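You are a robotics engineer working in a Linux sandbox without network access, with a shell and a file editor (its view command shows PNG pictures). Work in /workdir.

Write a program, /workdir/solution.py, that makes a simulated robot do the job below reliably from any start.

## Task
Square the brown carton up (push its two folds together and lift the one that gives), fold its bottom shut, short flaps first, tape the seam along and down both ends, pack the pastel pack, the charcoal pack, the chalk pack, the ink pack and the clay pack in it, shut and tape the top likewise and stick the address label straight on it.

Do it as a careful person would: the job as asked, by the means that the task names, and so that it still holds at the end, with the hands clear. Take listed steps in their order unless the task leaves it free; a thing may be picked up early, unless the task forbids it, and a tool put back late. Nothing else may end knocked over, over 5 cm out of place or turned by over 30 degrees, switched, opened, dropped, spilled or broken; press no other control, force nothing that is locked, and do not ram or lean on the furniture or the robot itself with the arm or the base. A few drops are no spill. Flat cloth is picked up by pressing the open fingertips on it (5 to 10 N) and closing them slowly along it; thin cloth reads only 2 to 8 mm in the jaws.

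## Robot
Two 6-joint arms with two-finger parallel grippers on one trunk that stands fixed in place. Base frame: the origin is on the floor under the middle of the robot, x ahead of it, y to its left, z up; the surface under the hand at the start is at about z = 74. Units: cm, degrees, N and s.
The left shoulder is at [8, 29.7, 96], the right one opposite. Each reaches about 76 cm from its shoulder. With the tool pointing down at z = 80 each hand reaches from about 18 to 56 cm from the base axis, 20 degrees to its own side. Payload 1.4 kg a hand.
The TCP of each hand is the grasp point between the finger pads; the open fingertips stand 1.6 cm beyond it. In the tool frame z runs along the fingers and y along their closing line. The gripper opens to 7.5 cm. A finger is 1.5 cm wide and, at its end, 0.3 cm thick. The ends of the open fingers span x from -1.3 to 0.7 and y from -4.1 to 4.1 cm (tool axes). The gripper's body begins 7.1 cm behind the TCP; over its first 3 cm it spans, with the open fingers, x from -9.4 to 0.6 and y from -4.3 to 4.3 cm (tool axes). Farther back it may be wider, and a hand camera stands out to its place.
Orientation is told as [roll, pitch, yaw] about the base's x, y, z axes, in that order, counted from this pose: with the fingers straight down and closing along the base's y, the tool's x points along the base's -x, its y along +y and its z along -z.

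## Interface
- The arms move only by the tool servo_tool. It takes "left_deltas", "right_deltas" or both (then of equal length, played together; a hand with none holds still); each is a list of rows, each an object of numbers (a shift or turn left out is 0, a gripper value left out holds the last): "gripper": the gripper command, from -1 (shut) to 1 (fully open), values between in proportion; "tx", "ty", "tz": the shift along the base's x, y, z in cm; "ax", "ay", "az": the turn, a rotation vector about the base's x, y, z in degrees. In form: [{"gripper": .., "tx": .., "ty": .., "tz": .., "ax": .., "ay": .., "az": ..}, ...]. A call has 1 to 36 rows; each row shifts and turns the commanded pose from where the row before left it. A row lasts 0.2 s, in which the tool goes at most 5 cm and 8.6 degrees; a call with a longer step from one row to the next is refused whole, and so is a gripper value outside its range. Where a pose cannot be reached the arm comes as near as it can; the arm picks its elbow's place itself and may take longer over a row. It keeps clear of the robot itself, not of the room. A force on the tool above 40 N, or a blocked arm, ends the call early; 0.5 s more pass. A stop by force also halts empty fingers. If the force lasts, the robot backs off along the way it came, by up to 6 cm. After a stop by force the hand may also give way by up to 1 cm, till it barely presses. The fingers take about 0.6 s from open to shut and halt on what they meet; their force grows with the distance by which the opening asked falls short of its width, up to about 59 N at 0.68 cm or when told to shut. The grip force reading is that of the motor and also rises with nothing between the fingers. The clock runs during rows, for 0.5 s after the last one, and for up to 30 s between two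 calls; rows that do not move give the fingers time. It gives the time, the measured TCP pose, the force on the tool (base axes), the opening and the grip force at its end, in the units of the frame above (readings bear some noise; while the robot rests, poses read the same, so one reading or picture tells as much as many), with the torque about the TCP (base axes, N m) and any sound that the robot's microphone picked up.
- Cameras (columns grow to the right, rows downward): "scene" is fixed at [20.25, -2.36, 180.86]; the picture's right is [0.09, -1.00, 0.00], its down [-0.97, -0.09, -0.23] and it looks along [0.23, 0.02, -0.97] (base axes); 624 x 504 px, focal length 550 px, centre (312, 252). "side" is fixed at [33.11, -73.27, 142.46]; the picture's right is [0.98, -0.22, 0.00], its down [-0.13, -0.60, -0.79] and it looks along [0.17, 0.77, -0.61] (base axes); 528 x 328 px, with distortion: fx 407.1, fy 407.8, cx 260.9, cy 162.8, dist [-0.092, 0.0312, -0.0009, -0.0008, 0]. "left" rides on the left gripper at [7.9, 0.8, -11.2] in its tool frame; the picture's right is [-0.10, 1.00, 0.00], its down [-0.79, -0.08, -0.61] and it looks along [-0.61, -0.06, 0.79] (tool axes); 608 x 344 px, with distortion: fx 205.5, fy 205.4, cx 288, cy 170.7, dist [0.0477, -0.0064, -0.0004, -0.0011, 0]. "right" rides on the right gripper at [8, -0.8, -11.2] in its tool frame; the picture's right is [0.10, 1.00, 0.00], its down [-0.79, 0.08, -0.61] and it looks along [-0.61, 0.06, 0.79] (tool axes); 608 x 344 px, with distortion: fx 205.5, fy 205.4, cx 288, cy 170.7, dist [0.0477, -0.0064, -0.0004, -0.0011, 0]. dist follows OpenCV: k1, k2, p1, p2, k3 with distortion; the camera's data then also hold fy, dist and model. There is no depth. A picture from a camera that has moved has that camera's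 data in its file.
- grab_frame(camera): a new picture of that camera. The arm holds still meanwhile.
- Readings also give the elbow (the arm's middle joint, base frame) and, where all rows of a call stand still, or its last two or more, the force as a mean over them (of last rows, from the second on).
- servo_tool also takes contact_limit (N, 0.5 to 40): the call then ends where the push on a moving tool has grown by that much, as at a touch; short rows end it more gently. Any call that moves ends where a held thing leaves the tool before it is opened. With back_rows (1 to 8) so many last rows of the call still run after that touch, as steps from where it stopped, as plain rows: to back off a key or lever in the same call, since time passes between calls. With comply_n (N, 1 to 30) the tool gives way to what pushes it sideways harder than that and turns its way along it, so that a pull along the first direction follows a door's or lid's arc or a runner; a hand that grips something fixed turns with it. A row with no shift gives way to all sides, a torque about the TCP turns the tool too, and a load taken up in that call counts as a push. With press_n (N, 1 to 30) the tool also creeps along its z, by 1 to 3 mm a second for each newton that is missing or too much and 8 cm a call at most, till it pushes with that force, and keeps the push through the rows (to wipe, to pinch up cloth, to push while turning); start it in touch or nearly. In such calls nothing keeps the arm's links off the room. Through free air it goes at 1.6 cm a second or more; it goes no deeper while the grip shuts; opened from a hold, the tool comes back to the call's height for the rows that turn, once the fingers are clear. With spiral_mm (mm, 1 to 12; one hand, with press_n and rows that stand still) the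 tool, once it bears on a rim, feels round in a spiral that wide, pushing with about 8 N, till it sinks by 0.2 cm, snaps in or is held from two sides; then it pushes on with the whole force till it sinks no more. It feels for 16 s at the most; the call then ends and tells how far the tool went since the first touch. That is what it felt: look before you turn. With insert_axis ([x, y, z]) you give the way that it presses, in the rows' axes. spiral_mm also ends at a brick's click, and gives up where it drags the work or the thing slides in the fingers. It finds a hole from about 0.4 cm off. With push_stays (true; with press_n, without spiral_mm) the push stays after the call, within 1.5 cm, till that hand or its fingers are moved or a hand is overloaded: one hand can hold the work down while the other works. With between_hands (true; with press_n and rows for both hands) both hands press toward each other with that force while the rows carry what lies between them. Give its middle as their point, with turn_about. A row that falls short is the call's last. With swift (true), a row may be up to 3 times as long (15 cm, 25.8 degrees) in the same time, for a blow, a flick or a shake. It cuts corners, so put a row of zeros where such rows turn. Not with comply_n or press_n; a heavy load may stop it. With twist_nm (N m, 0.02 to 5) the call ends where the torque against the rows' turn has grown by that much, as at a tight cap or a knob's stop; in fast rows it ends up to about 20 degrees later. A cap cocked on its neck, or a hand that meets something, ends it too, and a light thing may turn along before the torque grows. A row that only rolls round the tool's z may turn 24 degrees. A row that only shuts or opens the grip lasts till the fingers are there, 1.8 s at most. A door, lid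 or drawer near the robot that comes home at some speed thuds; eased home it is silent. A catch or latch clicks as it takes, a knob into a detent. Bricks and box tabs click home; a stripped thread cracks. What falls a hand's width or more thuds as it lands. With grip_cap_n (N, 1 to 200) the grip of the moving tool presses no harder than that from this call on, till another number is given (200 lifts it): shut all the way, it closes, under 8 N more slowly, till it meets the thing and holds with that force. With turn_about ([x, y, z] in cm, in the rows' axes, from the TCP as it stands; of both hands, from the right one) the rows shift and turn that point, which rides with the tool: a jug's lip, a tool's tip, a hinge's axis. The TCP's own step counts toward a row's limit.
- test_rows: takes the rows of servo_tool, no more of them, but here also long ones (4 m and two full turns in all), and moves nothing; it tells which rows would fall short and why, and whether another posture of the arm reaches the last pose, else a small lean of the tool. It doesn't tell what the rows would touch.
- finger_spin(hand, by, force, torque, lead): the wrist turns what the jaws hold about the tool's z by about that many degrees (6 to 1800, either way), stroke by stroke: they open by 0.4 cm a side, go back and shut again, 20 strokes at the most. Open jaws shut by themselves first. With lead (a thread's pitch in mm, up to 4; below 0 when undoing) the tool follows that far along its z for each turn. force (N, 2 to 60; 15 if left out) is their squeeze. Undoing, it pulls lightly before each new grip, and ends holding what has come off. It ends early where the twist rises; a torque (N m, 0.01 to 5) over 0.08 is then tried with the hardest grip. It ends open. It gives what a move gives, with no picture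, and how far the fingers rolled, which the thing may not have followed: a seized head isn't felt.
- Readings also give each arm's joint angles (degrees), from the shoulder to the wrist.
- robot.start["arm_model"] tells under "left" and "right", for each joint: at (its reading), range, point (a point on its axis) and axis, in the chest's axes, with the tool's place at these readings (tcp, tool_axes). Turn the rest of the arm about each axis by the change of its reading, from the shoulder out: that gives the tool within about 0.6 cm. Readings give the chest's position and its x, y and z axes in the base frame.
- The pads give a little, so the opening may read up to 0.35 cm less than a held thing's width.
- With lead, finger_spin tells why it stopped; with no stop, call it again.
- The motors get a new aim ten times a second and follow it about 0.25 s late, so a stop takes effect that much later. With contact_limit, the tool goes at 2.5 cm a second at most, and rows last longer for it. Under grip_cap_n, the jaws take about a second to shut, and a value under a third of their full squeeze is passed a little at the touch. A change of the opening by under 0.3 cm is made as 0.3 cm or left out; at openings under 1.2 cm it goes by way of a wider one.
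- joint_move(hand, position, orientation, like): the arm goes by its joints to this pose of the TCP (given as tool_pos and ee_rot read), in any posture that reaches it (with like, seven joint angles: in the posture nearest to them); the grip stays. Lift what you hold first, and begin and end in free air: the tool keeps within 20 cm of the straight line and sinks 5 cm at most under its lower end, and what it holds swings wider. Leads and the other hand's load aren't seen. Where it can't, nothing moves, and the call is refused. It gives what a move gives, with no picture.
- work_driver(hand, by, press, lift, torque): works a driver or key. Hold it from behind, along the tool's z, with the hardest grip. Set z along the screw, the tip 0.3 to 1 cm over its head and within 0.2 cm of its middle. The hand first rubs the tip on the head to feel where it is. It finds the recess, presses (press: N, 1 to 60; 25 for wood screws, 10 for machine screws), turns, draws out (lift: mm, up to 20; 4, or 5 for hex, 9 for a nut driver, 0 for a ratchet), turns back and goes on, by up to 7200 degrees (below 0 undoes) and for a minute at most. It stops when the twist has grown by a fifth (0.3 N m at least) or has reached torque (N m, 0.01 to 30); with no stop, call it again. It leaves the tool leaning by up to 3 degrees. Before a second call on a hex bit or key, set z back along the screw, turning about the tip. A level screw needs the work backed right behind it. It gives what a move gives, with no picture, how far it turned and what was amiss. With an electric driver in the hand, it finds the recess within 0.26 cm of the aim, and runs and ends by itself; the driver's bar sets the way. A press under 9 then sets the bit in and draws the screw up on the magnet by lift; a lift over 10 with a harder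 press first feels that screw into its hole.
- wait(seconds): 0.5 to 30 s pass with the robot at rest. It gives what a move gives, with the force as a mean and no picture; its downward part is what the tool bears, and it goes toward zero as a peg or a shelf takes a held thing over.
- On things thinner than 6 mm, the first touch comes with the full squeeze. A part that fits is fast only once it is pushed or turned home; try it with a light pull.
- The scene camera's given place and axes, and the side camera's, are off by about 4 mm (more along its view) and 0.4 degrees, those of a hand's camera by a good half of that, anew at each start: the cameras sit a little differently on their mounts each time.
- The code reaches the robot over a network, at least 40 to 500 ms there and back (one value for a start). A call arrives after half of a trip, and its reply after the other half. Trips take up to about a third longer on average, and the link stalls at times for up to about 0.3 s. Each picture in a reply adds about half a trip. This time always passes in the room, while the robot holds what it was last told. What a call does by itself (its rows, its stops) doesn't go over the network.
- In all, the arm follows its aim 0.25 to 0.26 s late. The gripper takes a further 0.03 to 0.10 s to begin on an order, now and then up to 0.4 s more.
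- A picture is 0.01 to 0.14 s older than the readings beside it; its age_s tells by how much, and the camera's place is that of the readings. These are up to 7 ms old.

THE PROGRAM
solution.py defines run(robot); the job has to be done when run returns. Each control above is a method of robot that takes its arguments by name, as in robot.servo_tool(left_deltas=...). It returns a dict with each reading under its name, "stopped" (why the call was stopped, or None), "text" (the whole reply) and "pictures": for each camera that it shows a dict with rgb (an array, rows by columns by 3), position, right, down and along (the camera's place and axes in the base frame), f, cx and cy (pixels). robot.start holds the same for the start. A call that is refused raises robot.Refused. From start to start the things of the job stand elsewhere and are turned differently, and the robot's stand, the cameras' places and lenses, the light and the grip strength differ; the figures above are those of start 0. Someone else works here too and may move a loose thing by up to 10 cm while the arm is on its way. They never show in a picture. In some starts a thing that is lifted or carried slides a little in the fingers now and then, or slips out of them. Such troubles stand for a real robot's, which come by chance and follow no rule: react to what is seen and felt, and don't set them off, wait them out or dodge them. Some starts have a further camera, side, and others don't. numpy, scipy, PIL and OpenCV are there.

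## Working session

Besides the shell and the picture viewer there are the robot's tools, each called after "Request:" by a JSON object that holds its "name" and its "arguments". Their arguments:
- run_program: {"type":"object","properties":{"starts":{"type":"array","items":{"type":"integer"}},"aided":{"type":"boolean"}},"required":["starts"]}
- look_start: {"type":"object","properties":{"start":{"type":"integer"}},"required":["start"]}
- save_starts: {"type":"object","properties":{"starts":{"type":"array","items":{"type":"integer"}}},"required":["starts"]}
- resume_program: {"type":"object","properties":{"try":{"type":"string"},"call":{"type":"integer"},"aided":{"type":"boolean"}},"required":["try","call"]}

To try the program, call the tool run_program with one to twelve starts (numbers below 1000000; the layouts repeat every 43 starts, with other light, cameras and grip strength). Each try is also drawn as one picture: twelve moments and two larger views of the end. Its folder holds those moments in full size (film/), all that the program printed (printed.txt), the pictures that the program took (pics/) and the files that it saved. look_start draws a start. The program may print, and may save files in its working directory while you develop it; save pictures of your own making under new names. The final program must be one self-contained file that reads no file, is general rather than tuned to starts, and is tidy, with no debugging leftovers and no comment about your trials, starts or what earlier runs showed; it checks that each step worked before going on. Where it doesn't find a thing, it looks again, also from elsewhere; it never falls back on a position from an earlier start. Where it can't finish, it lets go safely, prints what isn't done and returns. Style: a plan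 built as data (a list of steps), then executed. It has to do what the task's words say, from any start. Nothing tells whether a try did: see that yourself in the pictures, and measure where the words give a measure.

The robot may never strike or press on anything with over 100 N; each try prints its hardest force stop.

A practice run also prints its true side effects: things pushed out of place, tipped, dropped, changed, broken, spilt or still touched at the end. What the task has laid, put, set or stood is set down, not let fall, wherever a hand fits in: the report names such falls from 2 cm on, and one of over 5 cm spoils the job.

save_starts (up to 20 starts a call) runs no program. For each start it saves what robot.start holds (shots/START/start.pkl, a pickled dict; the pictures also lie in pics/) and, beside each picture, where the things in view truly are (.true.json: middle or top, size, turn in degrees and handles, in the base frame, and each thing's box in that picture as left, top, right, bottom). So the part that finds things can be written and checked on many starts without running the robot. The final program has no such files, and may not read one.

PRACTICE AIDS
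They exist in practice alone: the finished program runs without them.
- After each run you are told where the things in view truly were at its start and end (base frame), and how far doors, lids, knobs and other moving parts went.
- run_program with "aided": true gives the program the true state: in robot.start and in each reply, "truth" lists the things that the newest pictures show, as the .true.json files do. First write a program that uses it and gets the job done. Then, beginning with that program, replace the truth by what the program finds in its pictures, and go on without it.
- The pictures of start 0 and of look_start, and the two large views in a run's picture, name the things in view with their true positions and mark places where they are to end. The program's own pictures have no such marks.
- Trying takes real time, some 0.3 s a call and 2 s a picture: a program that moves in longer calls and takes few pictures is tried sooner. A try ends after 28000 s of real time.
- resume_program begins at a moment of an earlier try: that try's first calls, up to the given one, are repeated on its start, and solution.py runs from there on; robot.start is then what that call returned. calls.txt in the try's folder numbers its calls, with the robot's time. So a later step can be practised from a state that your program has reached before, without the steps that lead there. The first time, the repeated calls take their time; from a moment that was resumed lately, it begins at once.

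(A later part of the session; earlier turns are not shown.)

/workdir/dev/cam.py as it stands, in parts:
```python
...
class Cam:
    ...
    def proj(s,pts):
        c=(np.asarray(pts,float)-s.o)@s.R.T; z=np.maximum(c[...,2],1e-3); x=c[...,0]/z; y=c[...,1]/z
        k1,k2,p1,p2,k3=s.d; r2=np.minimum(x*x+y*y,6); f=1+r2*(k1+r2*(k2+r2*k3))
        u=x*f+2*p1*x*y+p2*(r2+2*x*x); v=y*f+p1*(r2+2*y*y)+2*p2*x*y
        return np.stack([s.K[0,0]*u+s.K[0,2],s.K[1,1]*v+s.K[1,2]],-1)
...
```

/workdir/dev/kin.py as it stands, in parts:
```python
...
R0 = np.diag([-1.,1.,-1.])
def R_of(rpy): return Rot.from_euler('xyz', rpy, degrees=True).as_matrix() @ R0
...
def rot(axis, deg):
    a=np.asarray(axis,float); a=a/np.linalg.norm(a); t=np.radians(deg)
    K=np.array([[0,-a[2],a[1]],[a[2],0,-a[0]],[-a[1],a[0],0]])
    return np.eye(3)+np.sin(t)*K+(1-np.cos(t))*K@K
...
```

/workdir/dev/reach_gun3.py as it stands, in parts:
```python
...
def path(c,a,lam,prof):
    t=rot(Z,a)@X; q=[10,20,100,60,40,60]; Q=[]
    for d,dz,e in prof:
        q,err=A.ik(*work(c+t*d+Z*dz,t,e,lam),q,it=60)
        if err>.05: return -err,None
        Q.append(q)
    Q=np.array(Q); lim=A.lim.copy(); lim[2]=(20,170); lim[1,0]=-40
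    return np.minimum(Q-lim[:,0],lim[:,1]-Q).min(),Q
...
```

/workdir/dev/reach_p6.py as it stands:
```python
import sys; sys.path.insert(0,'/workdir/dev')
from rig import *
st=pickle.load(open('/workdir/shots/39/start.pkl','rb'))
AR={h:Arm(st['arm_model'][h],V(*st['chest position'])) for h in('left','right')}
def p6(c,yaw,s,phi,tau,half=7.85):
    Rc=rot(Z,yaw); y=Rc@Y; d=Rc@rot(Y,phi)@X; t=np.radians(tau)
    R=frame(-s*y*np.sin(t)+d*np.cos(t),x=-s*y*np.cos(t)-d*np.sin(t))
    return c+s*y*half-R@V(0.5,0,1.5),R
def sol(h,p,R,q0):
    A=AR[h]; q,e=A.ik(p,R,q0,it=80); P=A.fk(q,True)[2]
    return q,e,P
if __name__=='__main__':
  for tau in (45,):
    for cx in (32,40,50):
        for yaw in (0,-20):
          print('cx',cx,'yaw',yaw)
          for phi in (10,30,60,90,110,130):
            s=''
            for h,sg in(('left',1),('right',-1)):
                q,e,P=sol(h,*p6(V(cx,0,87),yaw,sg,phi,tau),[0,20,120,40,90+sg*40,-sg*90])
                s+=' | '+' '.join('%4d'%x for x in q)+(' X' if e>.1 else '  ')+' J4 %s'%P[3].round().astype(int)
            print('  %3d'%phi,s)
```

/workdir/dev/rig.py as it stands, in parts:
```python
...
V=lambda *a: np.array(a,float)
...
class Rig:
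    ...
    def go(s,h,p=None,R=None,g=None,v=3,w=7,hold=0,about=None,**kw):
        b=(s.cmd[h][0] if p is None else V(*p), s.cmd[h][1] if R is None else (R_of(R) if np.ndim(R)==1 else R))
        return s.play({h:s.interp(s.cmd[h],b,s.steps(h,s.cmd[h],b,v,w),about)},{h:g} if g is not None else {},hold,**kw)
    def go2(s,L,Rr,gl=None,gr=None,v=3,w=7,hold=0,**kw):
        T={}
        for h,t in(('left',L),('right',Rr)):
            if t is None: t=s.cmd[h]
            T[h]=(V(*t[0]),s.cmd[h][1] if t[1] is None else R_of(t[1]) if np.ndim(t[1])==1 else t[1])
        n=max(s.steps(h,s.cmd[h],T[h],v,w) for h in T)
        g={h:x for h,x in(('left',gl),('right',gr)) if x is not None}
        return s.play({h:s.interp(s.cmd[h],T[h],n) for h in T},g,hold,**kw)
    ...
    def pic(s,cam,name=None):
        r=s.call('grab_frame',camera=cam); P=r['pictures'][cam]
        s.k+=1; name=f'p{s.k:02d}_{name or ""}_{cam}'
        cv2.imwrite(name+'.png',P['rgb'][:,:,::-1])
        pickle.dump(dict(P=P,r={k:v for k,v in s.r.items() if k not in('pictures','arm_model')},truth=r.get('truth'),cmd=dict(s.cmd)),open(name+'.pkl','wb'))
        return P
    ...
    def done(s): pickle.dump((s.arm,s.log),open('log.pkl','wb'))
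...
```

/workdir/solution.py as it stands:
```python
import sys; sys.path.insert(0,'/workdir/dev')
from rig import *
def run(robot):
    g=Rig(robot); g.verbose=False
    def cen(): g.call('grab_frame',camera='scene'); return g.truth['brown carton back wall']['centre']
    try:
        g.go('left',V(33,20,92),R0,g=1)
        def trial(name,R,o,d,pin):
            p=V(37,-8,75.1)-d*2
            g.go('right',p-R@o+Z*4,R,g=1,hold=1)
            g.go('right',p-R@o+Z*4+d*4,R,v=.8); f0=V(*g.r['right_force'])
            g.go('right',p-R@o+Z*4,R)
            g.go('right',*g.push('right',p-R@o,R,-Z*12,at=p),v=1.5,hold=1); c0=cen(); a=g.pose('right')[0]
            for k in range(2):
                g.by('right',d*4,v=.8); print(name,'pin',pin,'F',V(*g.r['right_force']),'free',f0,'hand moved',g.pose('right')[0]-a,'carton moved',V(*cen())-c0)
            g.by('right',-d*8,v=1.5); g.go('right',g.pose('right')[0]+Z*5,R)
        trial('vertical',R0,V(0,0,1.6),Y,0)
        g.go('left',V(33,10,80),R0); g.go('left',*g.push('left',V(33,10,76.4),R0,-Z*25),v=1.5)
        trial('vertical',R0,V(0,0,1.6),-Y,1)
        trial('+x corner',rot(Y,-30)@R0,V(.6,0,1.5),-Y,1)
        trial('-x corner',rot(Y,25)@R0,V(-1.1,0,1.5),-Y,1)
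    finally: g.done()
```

View /workdir/start0/pics/000_scene.png

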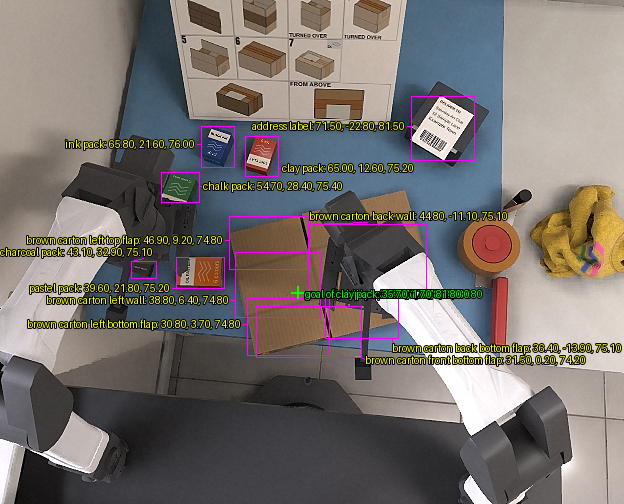

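```bash
cd /workdir && ls runs | tail -12 && ls runs/031_start39 runs/031_start39/film && cat runs/031_start39/printed.txt | tail -30 && cat runs/031_start39/calls.txt | tail -20; cat mont.py
```

```text
024_start33
024_start39
025_start16
025_start33
025_start39
026_start39
027_start33
028_start39
029_start39
030_start39
031_start39
032_start39
runs/031_start39:
calls.txt
ck_up.pkl
film
film.png
log.pkl
pics
printed.txt
solution.py

runs/031_start39/film:
00_69s.png
01_69s.png
02_74s.png
03_79s.png
04_81s.png
05_83s.png
06_85s.png
07_86s.png
08_88s.png
09_92s.png
10_94s.png
11_94s.png
pre front [31.7, 9.8, 85.4] 101.0 91 ang 91.3 [('b', [34.6, -5.3, 85.4], [-0.98, -0.19, 0.0])] pads [array([32.5, 12.1, 86.4]), array([35.5, -7.9, 85.9])] [-0.3, 0.2, 2.2] [0.5, -1.3, 1.8] 
grip front [32.4, 10.4, 85.3] -83.0 86 ang 86.2 [('b', [34.2, -4.9, 85.4], [-0.99, -0.11, 0.0])] pads [array([31.3,  9.6, 85.8]), array([34.3, -4.9, 86.2])] [-1.3, 8.2, 2.4] [1.6, -7.3, 1.2] 
lift front [35.2, 8.0, 92.0] -90.0 83 ang 56.4 [('b', [35.3, -5.7, 85.3], [-1.0, -0.01, 0.0])] pads [array([32.9,  7.4, 91.2]), array([33.8, -5.2, 90.6])] [-0.8, 1.1, -2.6] [-0.3, -2.0, -1.1] 
30 front [36.4, 6.5, 93.1] -93.0 82 ang 50.5 [('b', [35.6, -6.6, 85.2], [-1.0, 0.06, 0.0])] pads [array([33.7,  6.2, 93.1]), array([33.7, -6. , 93.1])] [-2.4, 1.0, -0.9] [-2.4, -0.8, -0.8] 
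45 front [36.7, 6.5, 93.0] -104.0 82 ang 51.2 [('b', [35.9, -6.8, 85.4], [-1.0, 0.04, 0.03])] pads [array([33.9,  6.1, 93.1]), array([34. , -6.1, 92.9])] [-2.9, 0.2, -1.3] [-2.6, -1.0, -0.8] 
60 front [38.1, 6.6, 93.1] -114.0 83 ang 51.6 [('b', [37.6, -6.6, 85.5], [-1.0, 0.01, 0.06])] pads [array([33.6,  6.3, 92.9]), array([33.9, -6.2, 92.7])] [-4.2, 0.0, -1.3] [-3.3, -0.3, -0.3] 
78 front [37.6, 6.8, 93.1] -103.0 83 ang 52.1 [('b', [37.8, -6.4, 85.4], [-1.0, -0.03, 0.03])] pads [array([33.7,  6.2, 91.3]), array([33.8, -6.4, 91.2])] [-4.4, 0.0, 0.6] [-3.5, -1.1, 0.5] 
over front [36.6, 7.0, 93.2] -86.0 85 ang 52.8 [('b', [37.6, -6.1, 85.3], [-1.0, -0.08, 0.0])] pads [array([34. ,  6.2, 89.1]), array([34.1, -6.4, 88.9])] [-3.1, 0.9, 0.1] [-3.7, -1.8, 0.3] 
down front [36.5, 7.2, 93.1] -86.0 85 ang 53.2 [('b', [37.5, -5.9, 85.3], [-1.0, -0.08, 0.0])] pads [array([33.8,  6.3, 87.5]), array([34.1, -6.3, 87.4])] [-1.1, 1.5, 1.1] [-2.5, -1.6, 0.5] 
free front [36.6, 8.0, 85.2] -87.0 81 ang 80.9 [('b', [37.4, -7.3, 85.3], [-1.0, -0.06, 0.0])] pads [array([34. , 10.5, 87. ]), array([ 34.1, -10.5,  87.1])] [-4.0, -1.1, 0.0] [-3.2, 0.7, 1.1] 
CHECKPOINT up call 62 t 93.5
43 76.5 s servo_tool
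44 76.6 s grab_frame
45 79.0 s servo_tool
46 79.1 s grab_frame
47 80.8 s servo_tool
48 80.9 s grab_frame
49 82.9 s servo_tool
50 83.0 s grab_frame
51 84.5 s servo_tool
52 84.6 s grab_frame
53 86.2 s servo_tool
54 86.3 s grab_frame
55 88.2 s servo_tool
56 88.3 s grab_frame
57 89.8 s servo_tool
58 90.0 s grab_frame
59 91.5 s servo_tool
60 91.6 s grab_frame
61 93.5 s servo_tool
62 93.6 s grab_frame
import sys,cv2,numpy as np,glob,os
# usage: mont.py out cols scale files...
out,cols,sc=sys.argv[1],int(sys.argv[2]),float(sys.argv[3])
ims=[]
for f in sys.argv[4:]:
    crop=None
    if '@' in f: f,c=f.split('@'); crop=list(map(int,c.split(',')))
    f=sorted(glob.glob(f))[0]; a=cv2.imread(f)
    if crop: a=a[crop[1]:crop[3],crop[0]:crop[2]]
    a=cv2.resize(a,None,fx=sc,fy=sc,interpolation=cv2.INTER_CUBIC if sc>1 else cv2.INTER_AREA)
    cv2.putText(a,os.path.basename(f)[:-4],(3,14),0,0.45,(0,255,255),1)
    ims.append(a)
H=max(a.shape[0] for a in ims);W=max(a.shape[1] for a in ims)
rows=(len(ims)+cols-1)//cols
M=np.zeros((rows*H,cols*W,3),np.uint8)
for i,a in enumerate(ims): M[i//cols*H:i//cols*H+a.shape[0],i%cols*W:i%cols*W+a.shape[1]]=a
cv2.imwrite(out,M)
```

View /workdir/runs/031_start39/film.png

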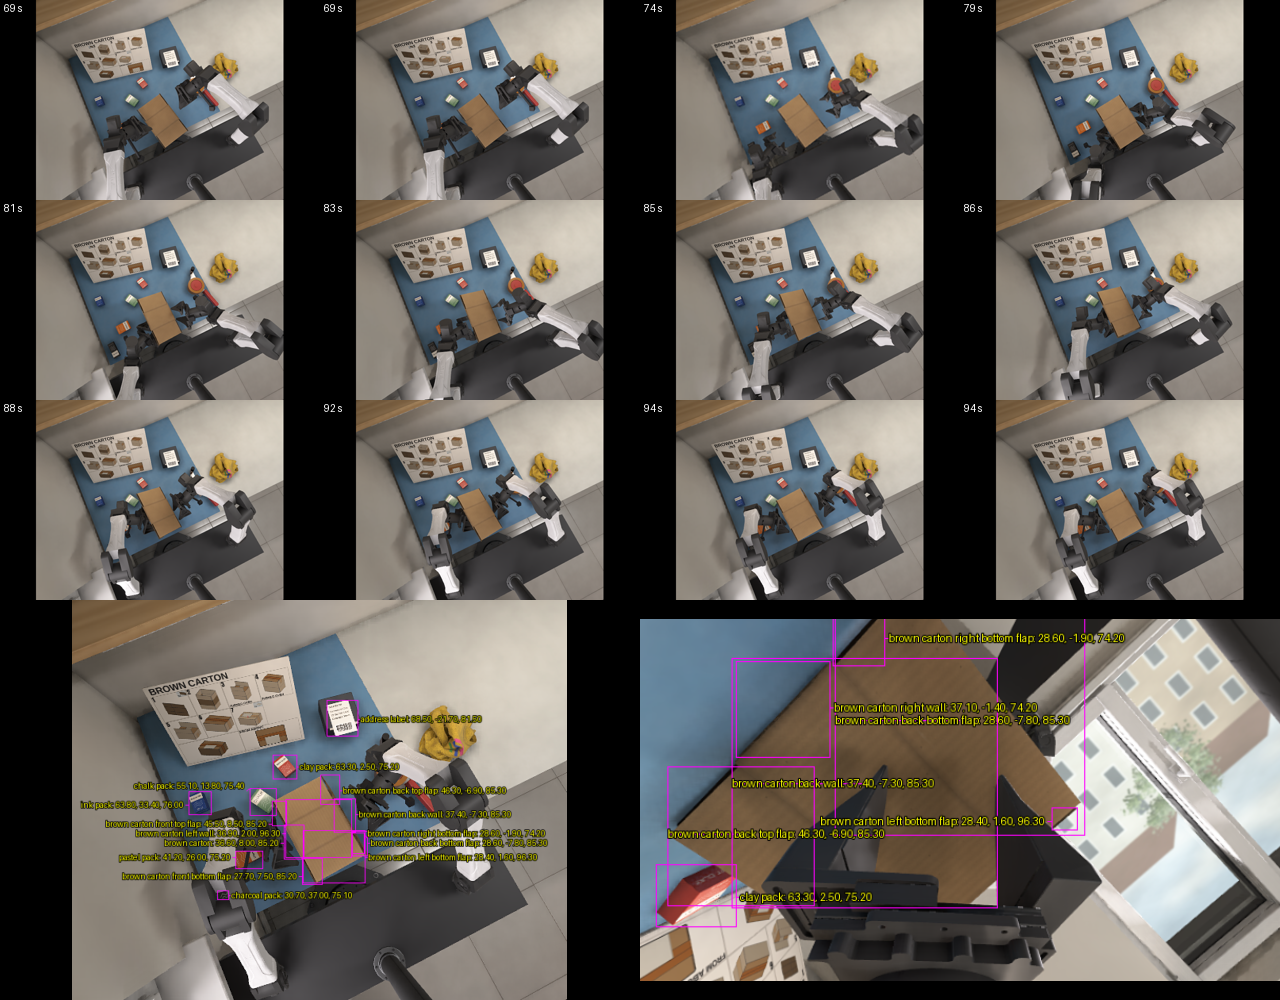

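```bash
cd /workdir && ls v | head -50; cat dev/reach_gun4.py dev/avg_gun.py; cat runs/012_start39/solution.py; ls runs/012_start39; cat runs/012_start39/printed.txt | cut -c1-220 | tail -20
```

```text
a.png
b.png
m0.png
m12.png
m18.png
m6.png
t0.png
t20.png
import sys; sys.path.insert(0,'/workdir/dev')
from reach_p6 import *
A=AR['right']
ROLLER=V(23.4,-3.3,0); GRASP=V(4.5,0,-0.4)
def work(p,t,e,lam=0):
    e=np.radians(e); x=-(np.cos(e)*t+np.sin(e)*Z); z=np.cross(Z,t)
    R=np.array([x,np.cross(z,x),z]).T
    return p+R@(GRASP-ROLLER),R@rot(Y,-lam)@rot(Z,180)@R0
prof=((-12.6,-4,80),(-11,1.2,75),(0,1.2,65),(11,1.2,50),(12.6,-4,45),(12.6,-4,75))
if __name__=='__main__':
  for lam in (0,25):
   for top in (85,92.3):
    for cx in (36,50):
        for a in (90,120,150,180):
            t=rot(Z,a)@X; q=[20,20,100,-20,90,0]; s=''
            for d,dz,e in [prof[i] for i in(0,2,4)]:
                q,err=A.ik(*work(V(cx,0,top)+t*d+Z*dz,t,e,lam),q,it=80); s+=' | '+' '.join('%4d'%x for x in q)+(' X' if err>.1 else '  ')
            print(lam,top,cx,'%3d'%a,s)
import sys; sys.path.insert(0,'/workdir/dev')
import json,pickle,numpy as np,cv2
from cam import Cam
from kin import *
ims={z:[] for z in (74.2,79.6)}
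k=25
for n in range(40):
    st=pickle.load(open(f'shots/{n}/start.pkl','rb'))
    T={t['name']:t for t in json.load(open(f'shots/{n}/pics/000_scene.true.json'))['things']}
    g=T.get('red tape gun')
    if not g: continue
    if n<6: print(n,g)
    c=Cam(st['pictures']['scene']); H=np.array(g['handles'][0]); R=rot([0,0,1],g['yaw'])
    if n<6: print('  centre in gun frame',R.T@(np.array(g['centre'])-H))
    for z in ims:
        xs,ys=np.meshgrid(np.arange(-9,28,1/k),np.arange(11,-8,-1/k))
        P=np.stack([xs,ys,np.full_like(xs,z-H[2])],-1)@R.T+H
        uv=c.proj(P).astype(np.float32); ims[z].append(cv2.remap(c.rgb,uv[...,0],uv[...,1],cv2.INTER_CUBIC).astype(np.float32))
out=[]
for z in ims:
    A=np.array(ims[z]); ref=np.median(A,0)
    f=lambda a: np.clip((a[...,0]-a[...,2])/(a.sum(-1)+30),0,1).astype(np.float32)
    for it in range(2):
        B=[]
        for a in A:
            m=cv2.matchTemplate(f(a),f(ref)[40:-40,40:-40],cv2.TM_CCOEFF_NORMED); _,s,_,l=cv2.minMaxLoc(m)
            if s>0.75: B.append(np.roll(a,(40-l[1],40-l[0]),(0,1)))
        ref=np.median(B,0)
    print(len(A),len(B))
    im=ref.astype(np.uint8)[:,:,::-1].copy()
    for x in range(-8,28,2):
        cv2.putText(im,str(x),((x+9)*k-5,12),0,.4,(0,0,0))
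        for y in range(-6,11,2): cv2.circle(im,((x+9)*k,(11-y)*k),1,(0,255,0),-1)
    for y in range(-6,11,2): cv2.putText(im,str(y),(2,(11-y)*k+4),0,.4,(0,0,0))
    out.append(im)
cv2.imwrite('v/a.png',np.vstack(out))
import sys; sys.path.insert(0,'/workdir/dev')
from rig import *
ROLLER=V(23.4,-3.3,0); GRASP=V(3,0,-0.4)
def work(p,t,e):
    e=np.radians(e); x=-(np.cos(e)*t+np.sin(e)*Z); z=np.cross(Z,t)
    R=np.array([x,np.cross(z,x),z]).T
    return p+R@(GRASP-ROLLER),R@R0
def run(robot):
    g=Rig(robot)
    def gun():
        t=g.truth['red tape gun']; print('  GUN',t.get('centre'),t.get('yaw'),t.get('tilt'),t.get('handles'),[ (k,v) for k,v in g.truth.items() if 'tape' in k and 'gun' not in k])
    try:
        g.go2((V(42,32,93),R_of([0,0,-100])),(V(36,-30,93),R0),hold=2)
        g.pic('right','gun'); gun()
        t=g.truth['red tape gun']; Rg=rot(Z,t['yaw']); p=V(*t['handles'][0])+Rg@GRASP
        g.go('right',p+Z*5,Rg@R0,g=0.5,hold=2); g.settle('right',p+Z*5)
        g.by('right',-Z*5,v=1.5,hold=1); g.settle('right',p)
        g.pic('right','pre')
        g.go('right',g=-1,hold=5); gun()
        g.by('right',Z*8,v=1.5,hold=3); g.pic('side','lift'); gun()
        g.save('lifted')
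        tt=V(-0.6,0.8,0); p0=V(42,-14,76.3)
        g.go('right',V(38,-25,98),hold=0)
        g.go('right',*work(p0+Z*5,tt,60),hold=3); g.pic('side','hover'); g.pic('left','hover'); gun()
        g.save('hover')
        for k in range(3):
            g.by('right',-Z*3,v=0.7,hold=2); g.pic('left','down'); gun()
        g.save('down')
        for k in range(3):
            g.by('right',tt*4,v=0.8,hold=2); g.pic('left','pull'); gun(); g.carton()
        g.pic('side'); g.save('pulled')
    finally: g.done()
calls.txt
ck_lifted.pkl
film
film.png
log.pkl
p01_gun_right.pkl
p01_gun_right.png
p02_pre_right.pkl
p02_pre_right.png
p03_lift_side.pkl
p03_lift_side.png
pics
printed.txt
solution.py
  GUN [41.9, -31.0, 76.9] 12.0 1 [[33.1, -34.6, 77.0]] []
[8]  r t13.5 p[ 34.1 -33.8  82.3] e[-1.7  0.2 -1.5] dq[0.  2.3 1.5 0.5 0.  0. ] F[-0.1, 1.2, -5.7] w2.18   
  GUN [39.9, -31.0, 81.9] 11.0 5 [[31.1, -34.5, 82.8]] []
CHECKPOINT lifted call 9 t 13.5
[10]  r t15.5 p[ 37.8 -25.5  97. ] e[-0.2 -0.5 -1. ] dq[-0.6  0.1  2.3 -1.5  0.2 -1.6] F[-1.5, 0.2, -5.2] w2.18   
Traceback (most recent call last):
  File "solution.py", line 24, in run
    g.go('right',*work(p0+Z*5,tt,60),hold=3); g.pic('side','hover'); g.pic('left','hover'); gun()
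    ~~~~^^^^^^^^^^^^^^^^^^^^^^^^^^^^^^^^^^^^
  File "/workdir/dev/rig.py", line 78, in go
    return s.play({h:s.interp(s.cmd[h],b,s.steps(h,s.cmd[h],b,v,w),about)},{h:g} if g is not None else {},hold,**kw)
           ~~~~~~^^^^^^^^^^^^^^^^^^^^^^^^^^^^^^^^^^^^^^^^^^^^^^^^^^^^^^^^^^^^^^^^^^^^^^^^^^^^^^^^^^^^^^^^^^^^^^^^^^^
  File "/workdir/dev/rig.py", line 58, in play
    if e>0.1 or q[2]<12: raise RuntimeError(f'unreachable {h} row {j} {b[0]} {rpy_of(b[1])} q{q} e{e}')
                         ^^^^^^^^^^^^^^^^^^^^^^^^^^^^^^^^^^^^^^^^^^^^^^^^^^^^^^^^^^^^^^^^^^^^^^^^^^^^^^
RuntimeError: unreachable right row 16 [ 37.93 -11.15 100.12] [ 74.04  42.32 -47.47] q[  7.91  -0.19 155.53 -48.84  45.68 118.  ] e1.3377095538352093
```

```bash
cd /workdir && python dev/avg_gun.py | tail -3; python - <<'E'
import cv2
a=cv2.imread('v/a.png'); print(a.shape)
b=cv2.imread('start0/pics/000_side.png'); print(b.shape)
E
python mont.py v/b.png 2 1.3 'runs/012_start39/p01_gun_right.png' 'runs/012_start39/p02_pre_right.png' 'runs/012_start39/p03_lift_side.png' 'start0/pics/000_side.png'
```

```text
  centre in gun frame [9.36413368 1.67421633 0.        ]
12 9
12 9
(950, 925, 3)
(328, 528, 3)
```

View /workdir/v/a.png

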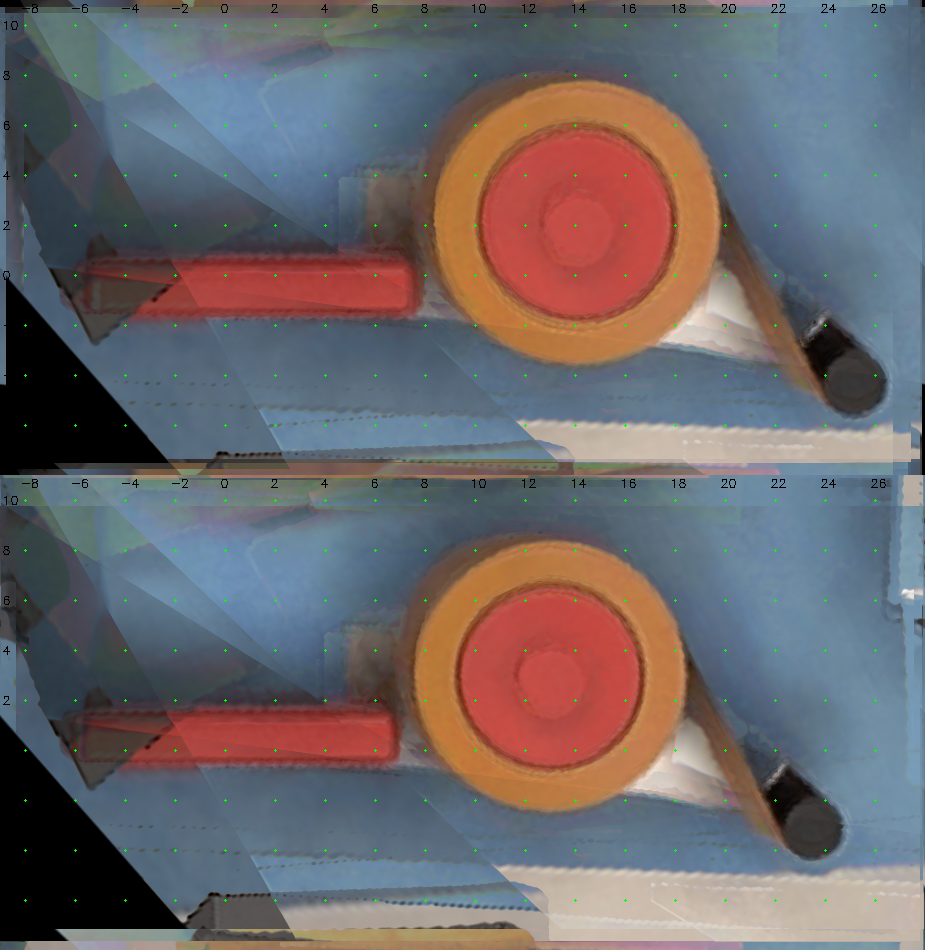

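View /workdir/v/b.png

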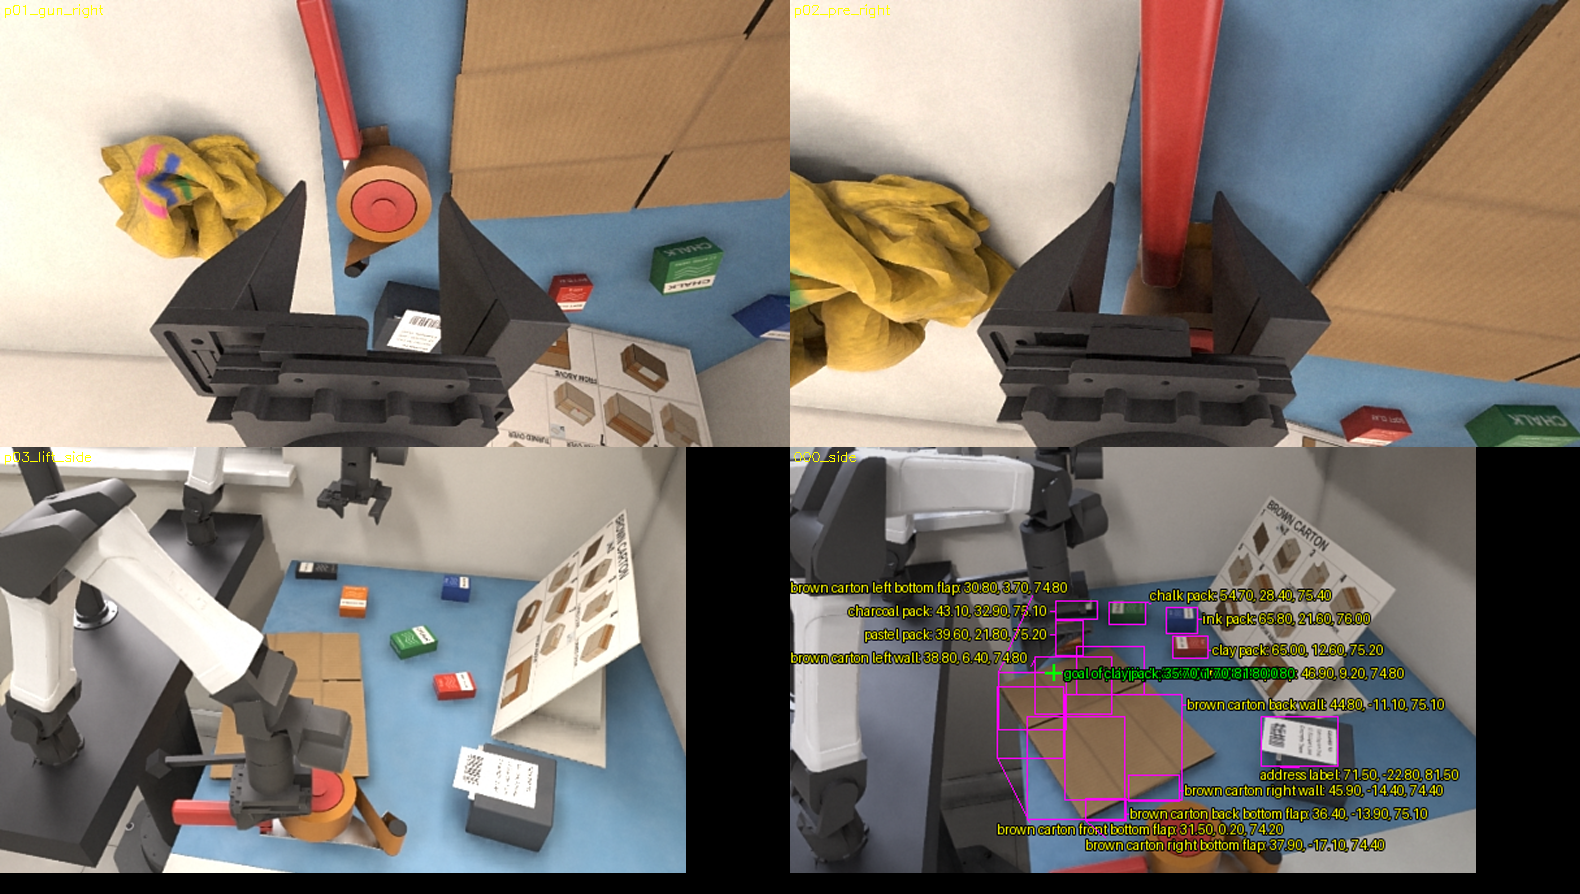

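```bash
cd /workdir && cat > solution.py <<'E'
import sys; sys.path.insert(0,'/workdir/dev')
from rig import *
def run(robot):
    g=Rig(robot); g.verbose=False
    try:
        g.go2((V(42,32,93),R_of([0,0,-100])),(V(36,-30,93),R0),hold=2)
        g.pic('right','gun')
        t=g.truth['red tape gun']; Rg=rot(Z,t['yaw']); H=V(*t['handles'][0]); print(t)
        nose=H+Rg@V(23,-2.5,0)
        for k,(yaw,pitch,d) in enumerate(((0,25,0),(60,20,0),(-60,20,0),(110,10,0),(-110,10,0))):
            R=rot(Y,-pitch)@rot(Z,yaw)@R0
            p=nose-R@V(5.5,0,0); p[2]=84
            try:
                g.go('right',p,R,hold=2); g.pic('right','n%d'%k)
            except RuntimeError as e: print(e)
    finally: g.done()
E
```

```text
(no output)
```

Request:
{"name": "run_program", "arguments": {"starts": [39], "aided": true}}

```text
start 39: the program ran to its end; ended at 21 s after 10 calls; force stops 0; side effects: none; picture: runs/033_start39/film.png
truly, at the start (base frame, cm): brown carton middle [33.1, 3.2, 74.2], turned -80.0 degrees; pastel pack middle [41.2, 26.0, 75.2], turned -178.0 degrees; brown carton inside top [28.7, 2.5, 81.8], turned -80.0 degrees; charcoal pack middle [30.7, 37.0, 75.1], turned 94.0 degrees; chalk pack middle [55.1, 13.8, 75.4], turned -60.0 degrees; ink pack middle [63.8, 33.4, 76.0], turned -92.0 degrees; clay pack middle [63.3, 2.5, 75.2], turned -75.0 degrees; address label middle [68.5, -21.7, 81.5], turned -100.0 degrees; brown carton front bottom flap middle [24.3, 1.8, 74.2], turned to 0.0 degrees (shut 90.0, open 0.0); brown carton left bottom flap middle [24.1, 5.3, 74.8], turned to 0.0 degrees (shut 90.0, open 0.0); brown carton back bottom flap middle [26.8, -13.0, 75.1], turned to 0.0 degrees (shut 90.0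, open 0.0); brown carton left wall middle [32.5, 6.7, 74.8], turned to 2.0 degrees (shut 90.0, open 0.0); brown carton back wall middle [35.6, -11.5, 75.1], turned to 178.0 degrees (shut 90.0, open 0.0); brown carton right bottom flap middle [27.8, -16.4, 74.4], turned to -0.0 degrees (shut 90.0, open 0.0); brown carton right wall middle [36.2, -15.0, 74.4], turned to 2.0 degrees (shut 90.0, open 0.0); brown carton front top flap middle [41.8, 4.7, 74.2], turned to 0.0 degrees (shut 90.0, open 0.0)
truly, at the end (base frame, cm): brown carton middle [33.1, 3.2, 74.2], turned -80.0 degrees; pastel pack middle [41.2, 26.0, 75.2], turned -178.0 degrees; brown carton inside top [28.7, 2.5, 81.8], turned -80.0 degrees; charcoal pack middle [30.7, 37.0, 75.1], turned 94.0 degrees; chalk pack middle [55.1, 13.8, 75.4], turned -60.0 degrees; ink pack middle [63.8, 33.4, 76.0], turned -92.0 degrees; clay pack middle [63.3, 2.5, 75.2], turned -75.0 degrees; address label middle [68.5, -21.7, 81.5], turned -100.0 degrees; red tape gun middle [41.9, -30.9, 76.9], turned 13.0 degrees; brown carton right top flap middle [44.5, -13.6, 74.4], turned to -0.0 degrees (shut 90.0, open 0.0); label feeder middle [71.1, -22.1, 77.7], turned -100.0 degrees; brown carton back top flap middle [44.3, -10.1, 75.1], turned to 0.0 degrees (shut 90.0, open 0.0); brown carton right wall middle [36.2, -15.0, 74.4], turned to 2.0 degrees (shut 90.0, open 0.0); brown carton back wall middle [35.6, -11.5, 75.1], turned to 178.0 degrees (shut 90.0, open 0.0); yellow t-shirt middle [48.1, -52.8, 77.2], its own corners (two of the hem, then the upper outer ends) [[48.9, -64.4, 74.2], [51.4, -50.5, 74.1], [43.4, -51.8, 74.1], [50.9, -56.8, 76.3]], the middle of its top edge [47.1, -60.8, 77.8], 20% lying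 open; brown carton right bottom flap middle [27.8, -16.4, 74.4], turned to -0.0 degrees (shut 90.0, open 0.0)
truly, parts that move: brown carton front bottom flap turns from 90 (shut) to 0 (open) degrees: 0 at the start, 0 to 0 on the way, 0 at the end; brown carton left bottom flap turns from 90 (shut) to 0 (open) degrees: 0 at the start, 0 to 0 on the way, 0 at the end; brown carton back bottom flap turns from 90 (shut) to 0 (open) degrees: 0 at the start, 0 to 0 on the way, 0 at the end; brown carton left wall turns from 90 (shut) to 0 (open) degrees: 2 at the start, 2 to 2 on the way, 2 at the end; brown carton back wall turns from 90 (shut) to 0 (open) degrees: 178 at the start, 178 to 178 on the way, 178 at the end; brown carton right bottom flap turns from 90 (shut) to 0 (open) degrees: -0 at the start, -0 to -0 on the way, -0 at the end; brown carton right wall turns from 90 (shut) to 0 (open) degrees: 2 at the start, 2 to 2 on the way, 2 at the end; brown carton front top flap turns from 90 (shut) to 0 (open) degrees: 0 at the start, 0 to 0 on the way, 0 at the end
{'name': 'red tape gun', 'centre': [41.9, -30.9, 76.9], 'size': [30.7, 12.5, 5.8], 'yaw': 13.0, 'tilt': 0, 'foot_top_z': [74.0, 79.8], 'handles': [[33.2, -34.6, 76.9]]}
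unreachable right row 2 [ 54.32 -28.24  84.  ] [ -7.58   6.54 130.57] q[   6.88   38.11   88.03   43.92   91.2  -118.  ] e2.2260086313566427
```

```bash
cd /workdir && ls runs/033_start39/*.png && python mont.py v/a.png 2 1.4 'runs/033_start39/p02*png' 'runs/033_start39/p03*png' 'runs/033_start39/p04*png' 'runs/033_start39/p05*png'
```

```text
runs/033_start39/film.png
runs/033_start39/p01_gun_right.png
runs/033_start39/p02_n0_right.png
runs/033_start39/p03_n1_right.png
runs/033_start39/p04_n2_right.png
runs/033_start39/p05_n3_right.png
```

View /workdir/v/a.png

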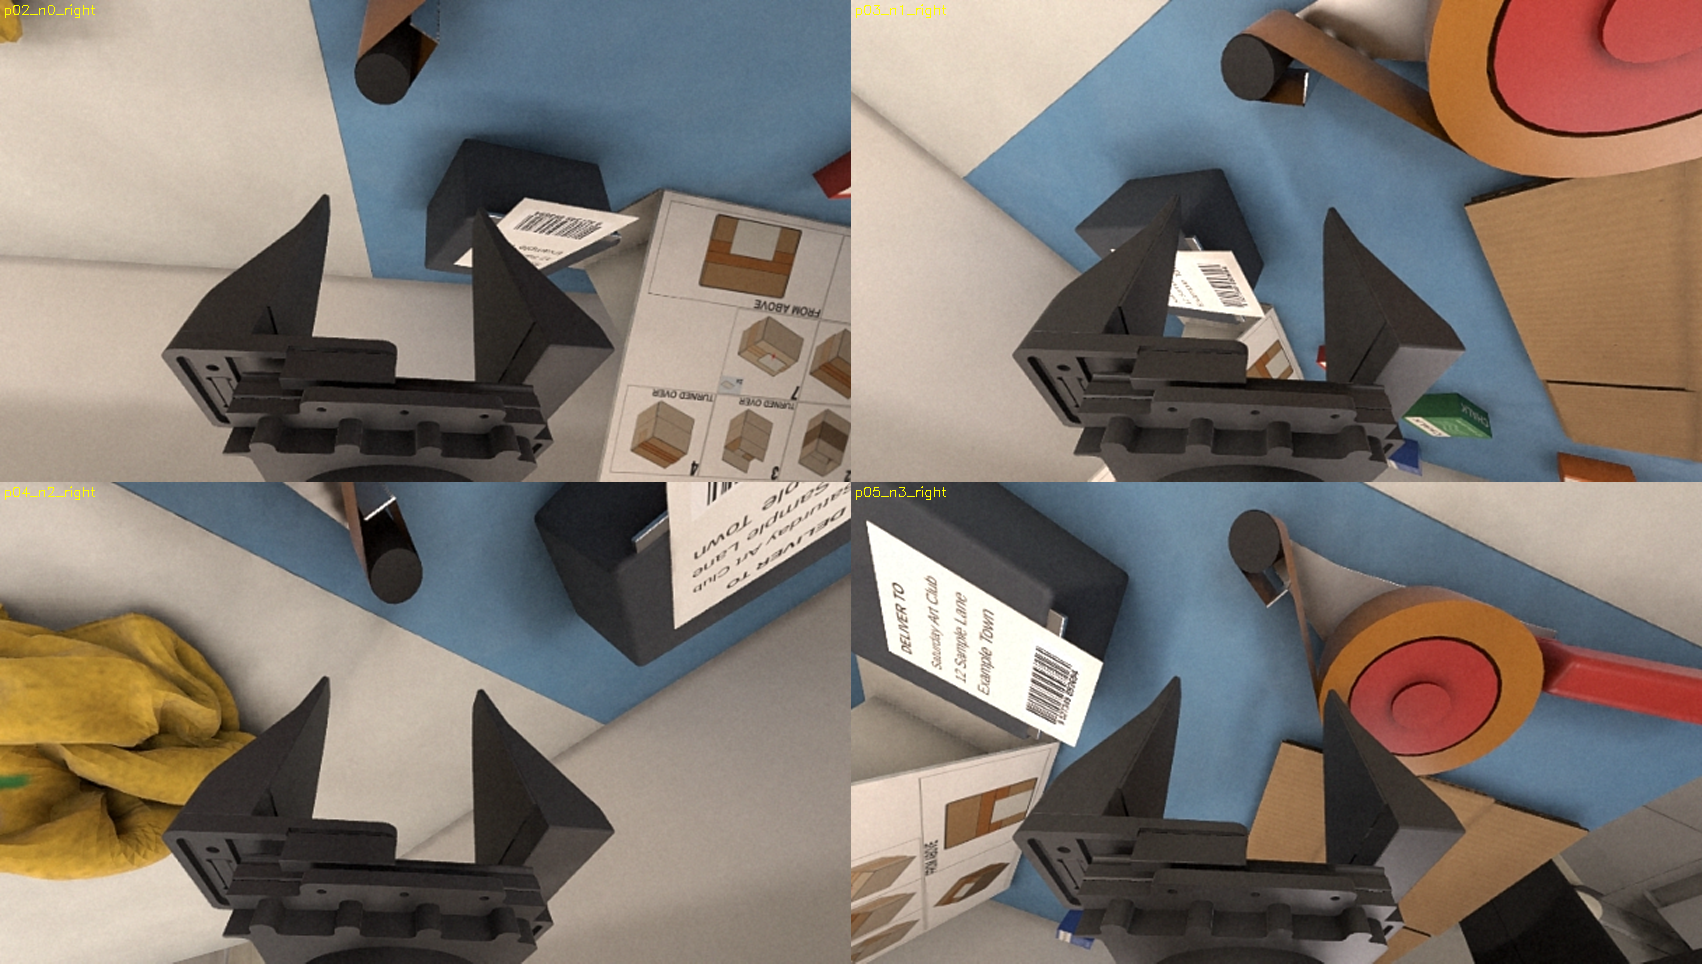

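```bash
cd /workdir && python mont.py v/a.png 2 4.5 'runs/033_start39/p02*png@220,0,380,110' 'runs/033_start39/p03*png@240,0,400,110' 'runs/033_start39/p04*png@220,0,380,110' 'runs/033_start39/p05*png@240,0,400,110'
```

```text
(no output)
```

View /workdir/v/a.png

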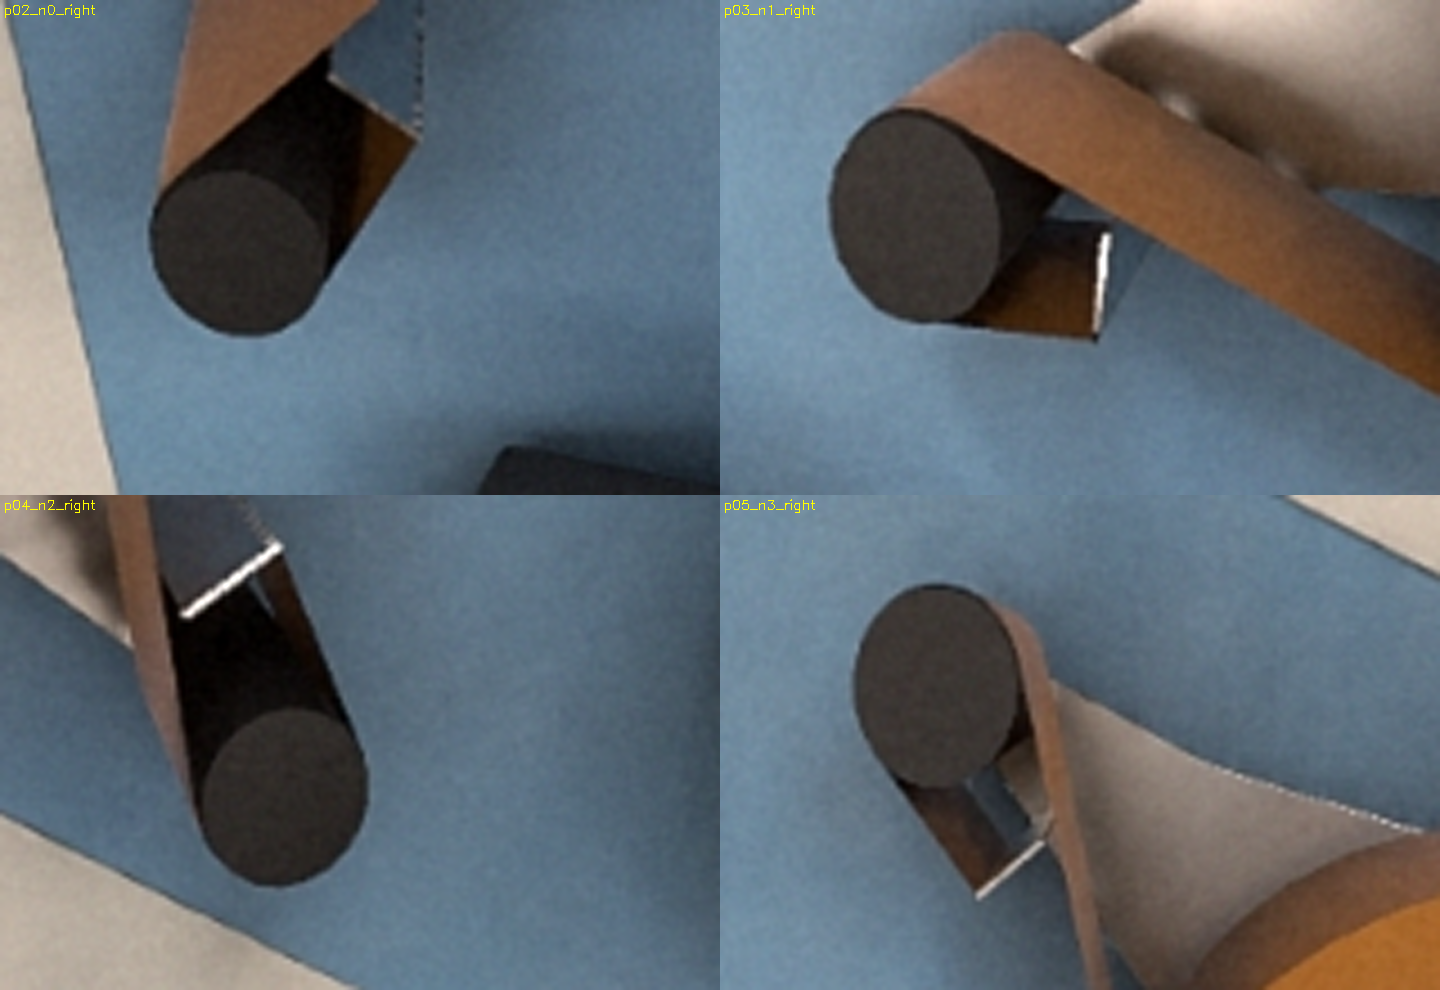

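```bash
cd /workdir && cat dev/cam.py && cat > /tmp/r.py <<'E'
import sys; sys.path.insert(0,'/workdir/dev')
import pickle,glob,cv2,numpy as np
from cam import Cam
from kin import *
H=np.array([33.2,-34.6,76.9]); R=rot([0,0,1],13); k=50; out=[]
for f in sorted(glob.glob('runs/033_start39/p0[345]*.pkl')):
    c=Cam(pickle.load(open(f,'rb'))['P'])
    xs,ys=np.meshgrid(np.arange(16,27,1/k),np.arange(4,-7,-1/k))
    P=np.stack([xs,ys,np.full_like(xs,79.4-H[2])],-1)@R.T+H
    uv=c.proj(P).astype(np.float32); im=cv2.remap(c.rgb,uv[...,0],uv[...,1],cv2.INTER_CUBIC)[:,:,::-1].copy()
    for x in range(16,27):
        cv2.putText(im,str(x),((x-16)*k-5,12),0,.4,(0,0,0))
        for y in range(-7,5): cv2.circle(im,((x-16)*k,(4-y)*k),1,(0,255,0),-1)
    for y in range(-7,5): cv2.putText(im,str(y),(2,(4-y)*k+4),0,.4,(0,0,0))
    out.append(im)
cv2.imwrite('v/a.png',np.hstack(out))
E
python /tmp/r.py
```

```text
import numpy as np, cv2
class Cam:
    def __init__(s,P):
        s.o=np.array(P['position'],float); U,_,Vt=np.linalg.svd(np.array([P['right'],P['down'],P['along']],float)); s.R=U@Vt
        s.K=np.array([[P['f'],0,P['cx']],[0,P.get('fy',P['f']),P['cy']],[0,0,1.]]); s.d=np.array(P.get('dist',[0]*5),float); s.rgb=P.get('rgb')
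    def proj(s,pts):
        c=(np.asarray(pts,float)-s.o)@s.R.T; z=np.maximum(c[...,2],1e-3); x=c[...,0]/z; y=c[...,1]/z
        k1,k2,p1,p2,k3=s.d; r2=np.minimum(x*x+y*y,6); f=1+r2*(k1+r2*(k2+r2*k3))
        u=x*f+2*p1*x*y+p2*(r2+2*x*x); v=y*f+p1*(r2+2*y*y)+2*p2*x*y
        return np.stack([s.K[0,0]*u+s.K[0,2],s.K[1,1]*v+s.K[1,2]],-1)
    def ray(s,uv):
        n=cv2.undistortPointsIter(np.asarray(uv,float).reshape(-1,1,2),s.K,s.d,None,None,(3,30,1e-6)).reshape(-1,2)
        d=np.c_[n,np.ones(len(n))]@s.R; return d/np.linalg.norm(d,axis=1)[:,None]
    def onz(s,uv,z):
        d=s.ray(uv); return s.o+d*((z-s.o[2])/d[:,2])[:,None]
    def top(s,z=74,x0=10,x1=95,y0=-50,y1=50,k=4):
        xs=x1-np.arange(int((x1-x0)*k))/k; ys=y1-np.arange(int((y1-y0)*k))/k
        Xg,Yg=np.meshgrid(xs,ys,indexing='ij'); uv=s.proj(np.stack([Xg,Yg,np.full_like(Xg,z)],-1)).astype(np.float32)
        return cv2.remap(s.rgb,uv[...,0],uv[...,1],cv2.INTER_LINEAR)
```

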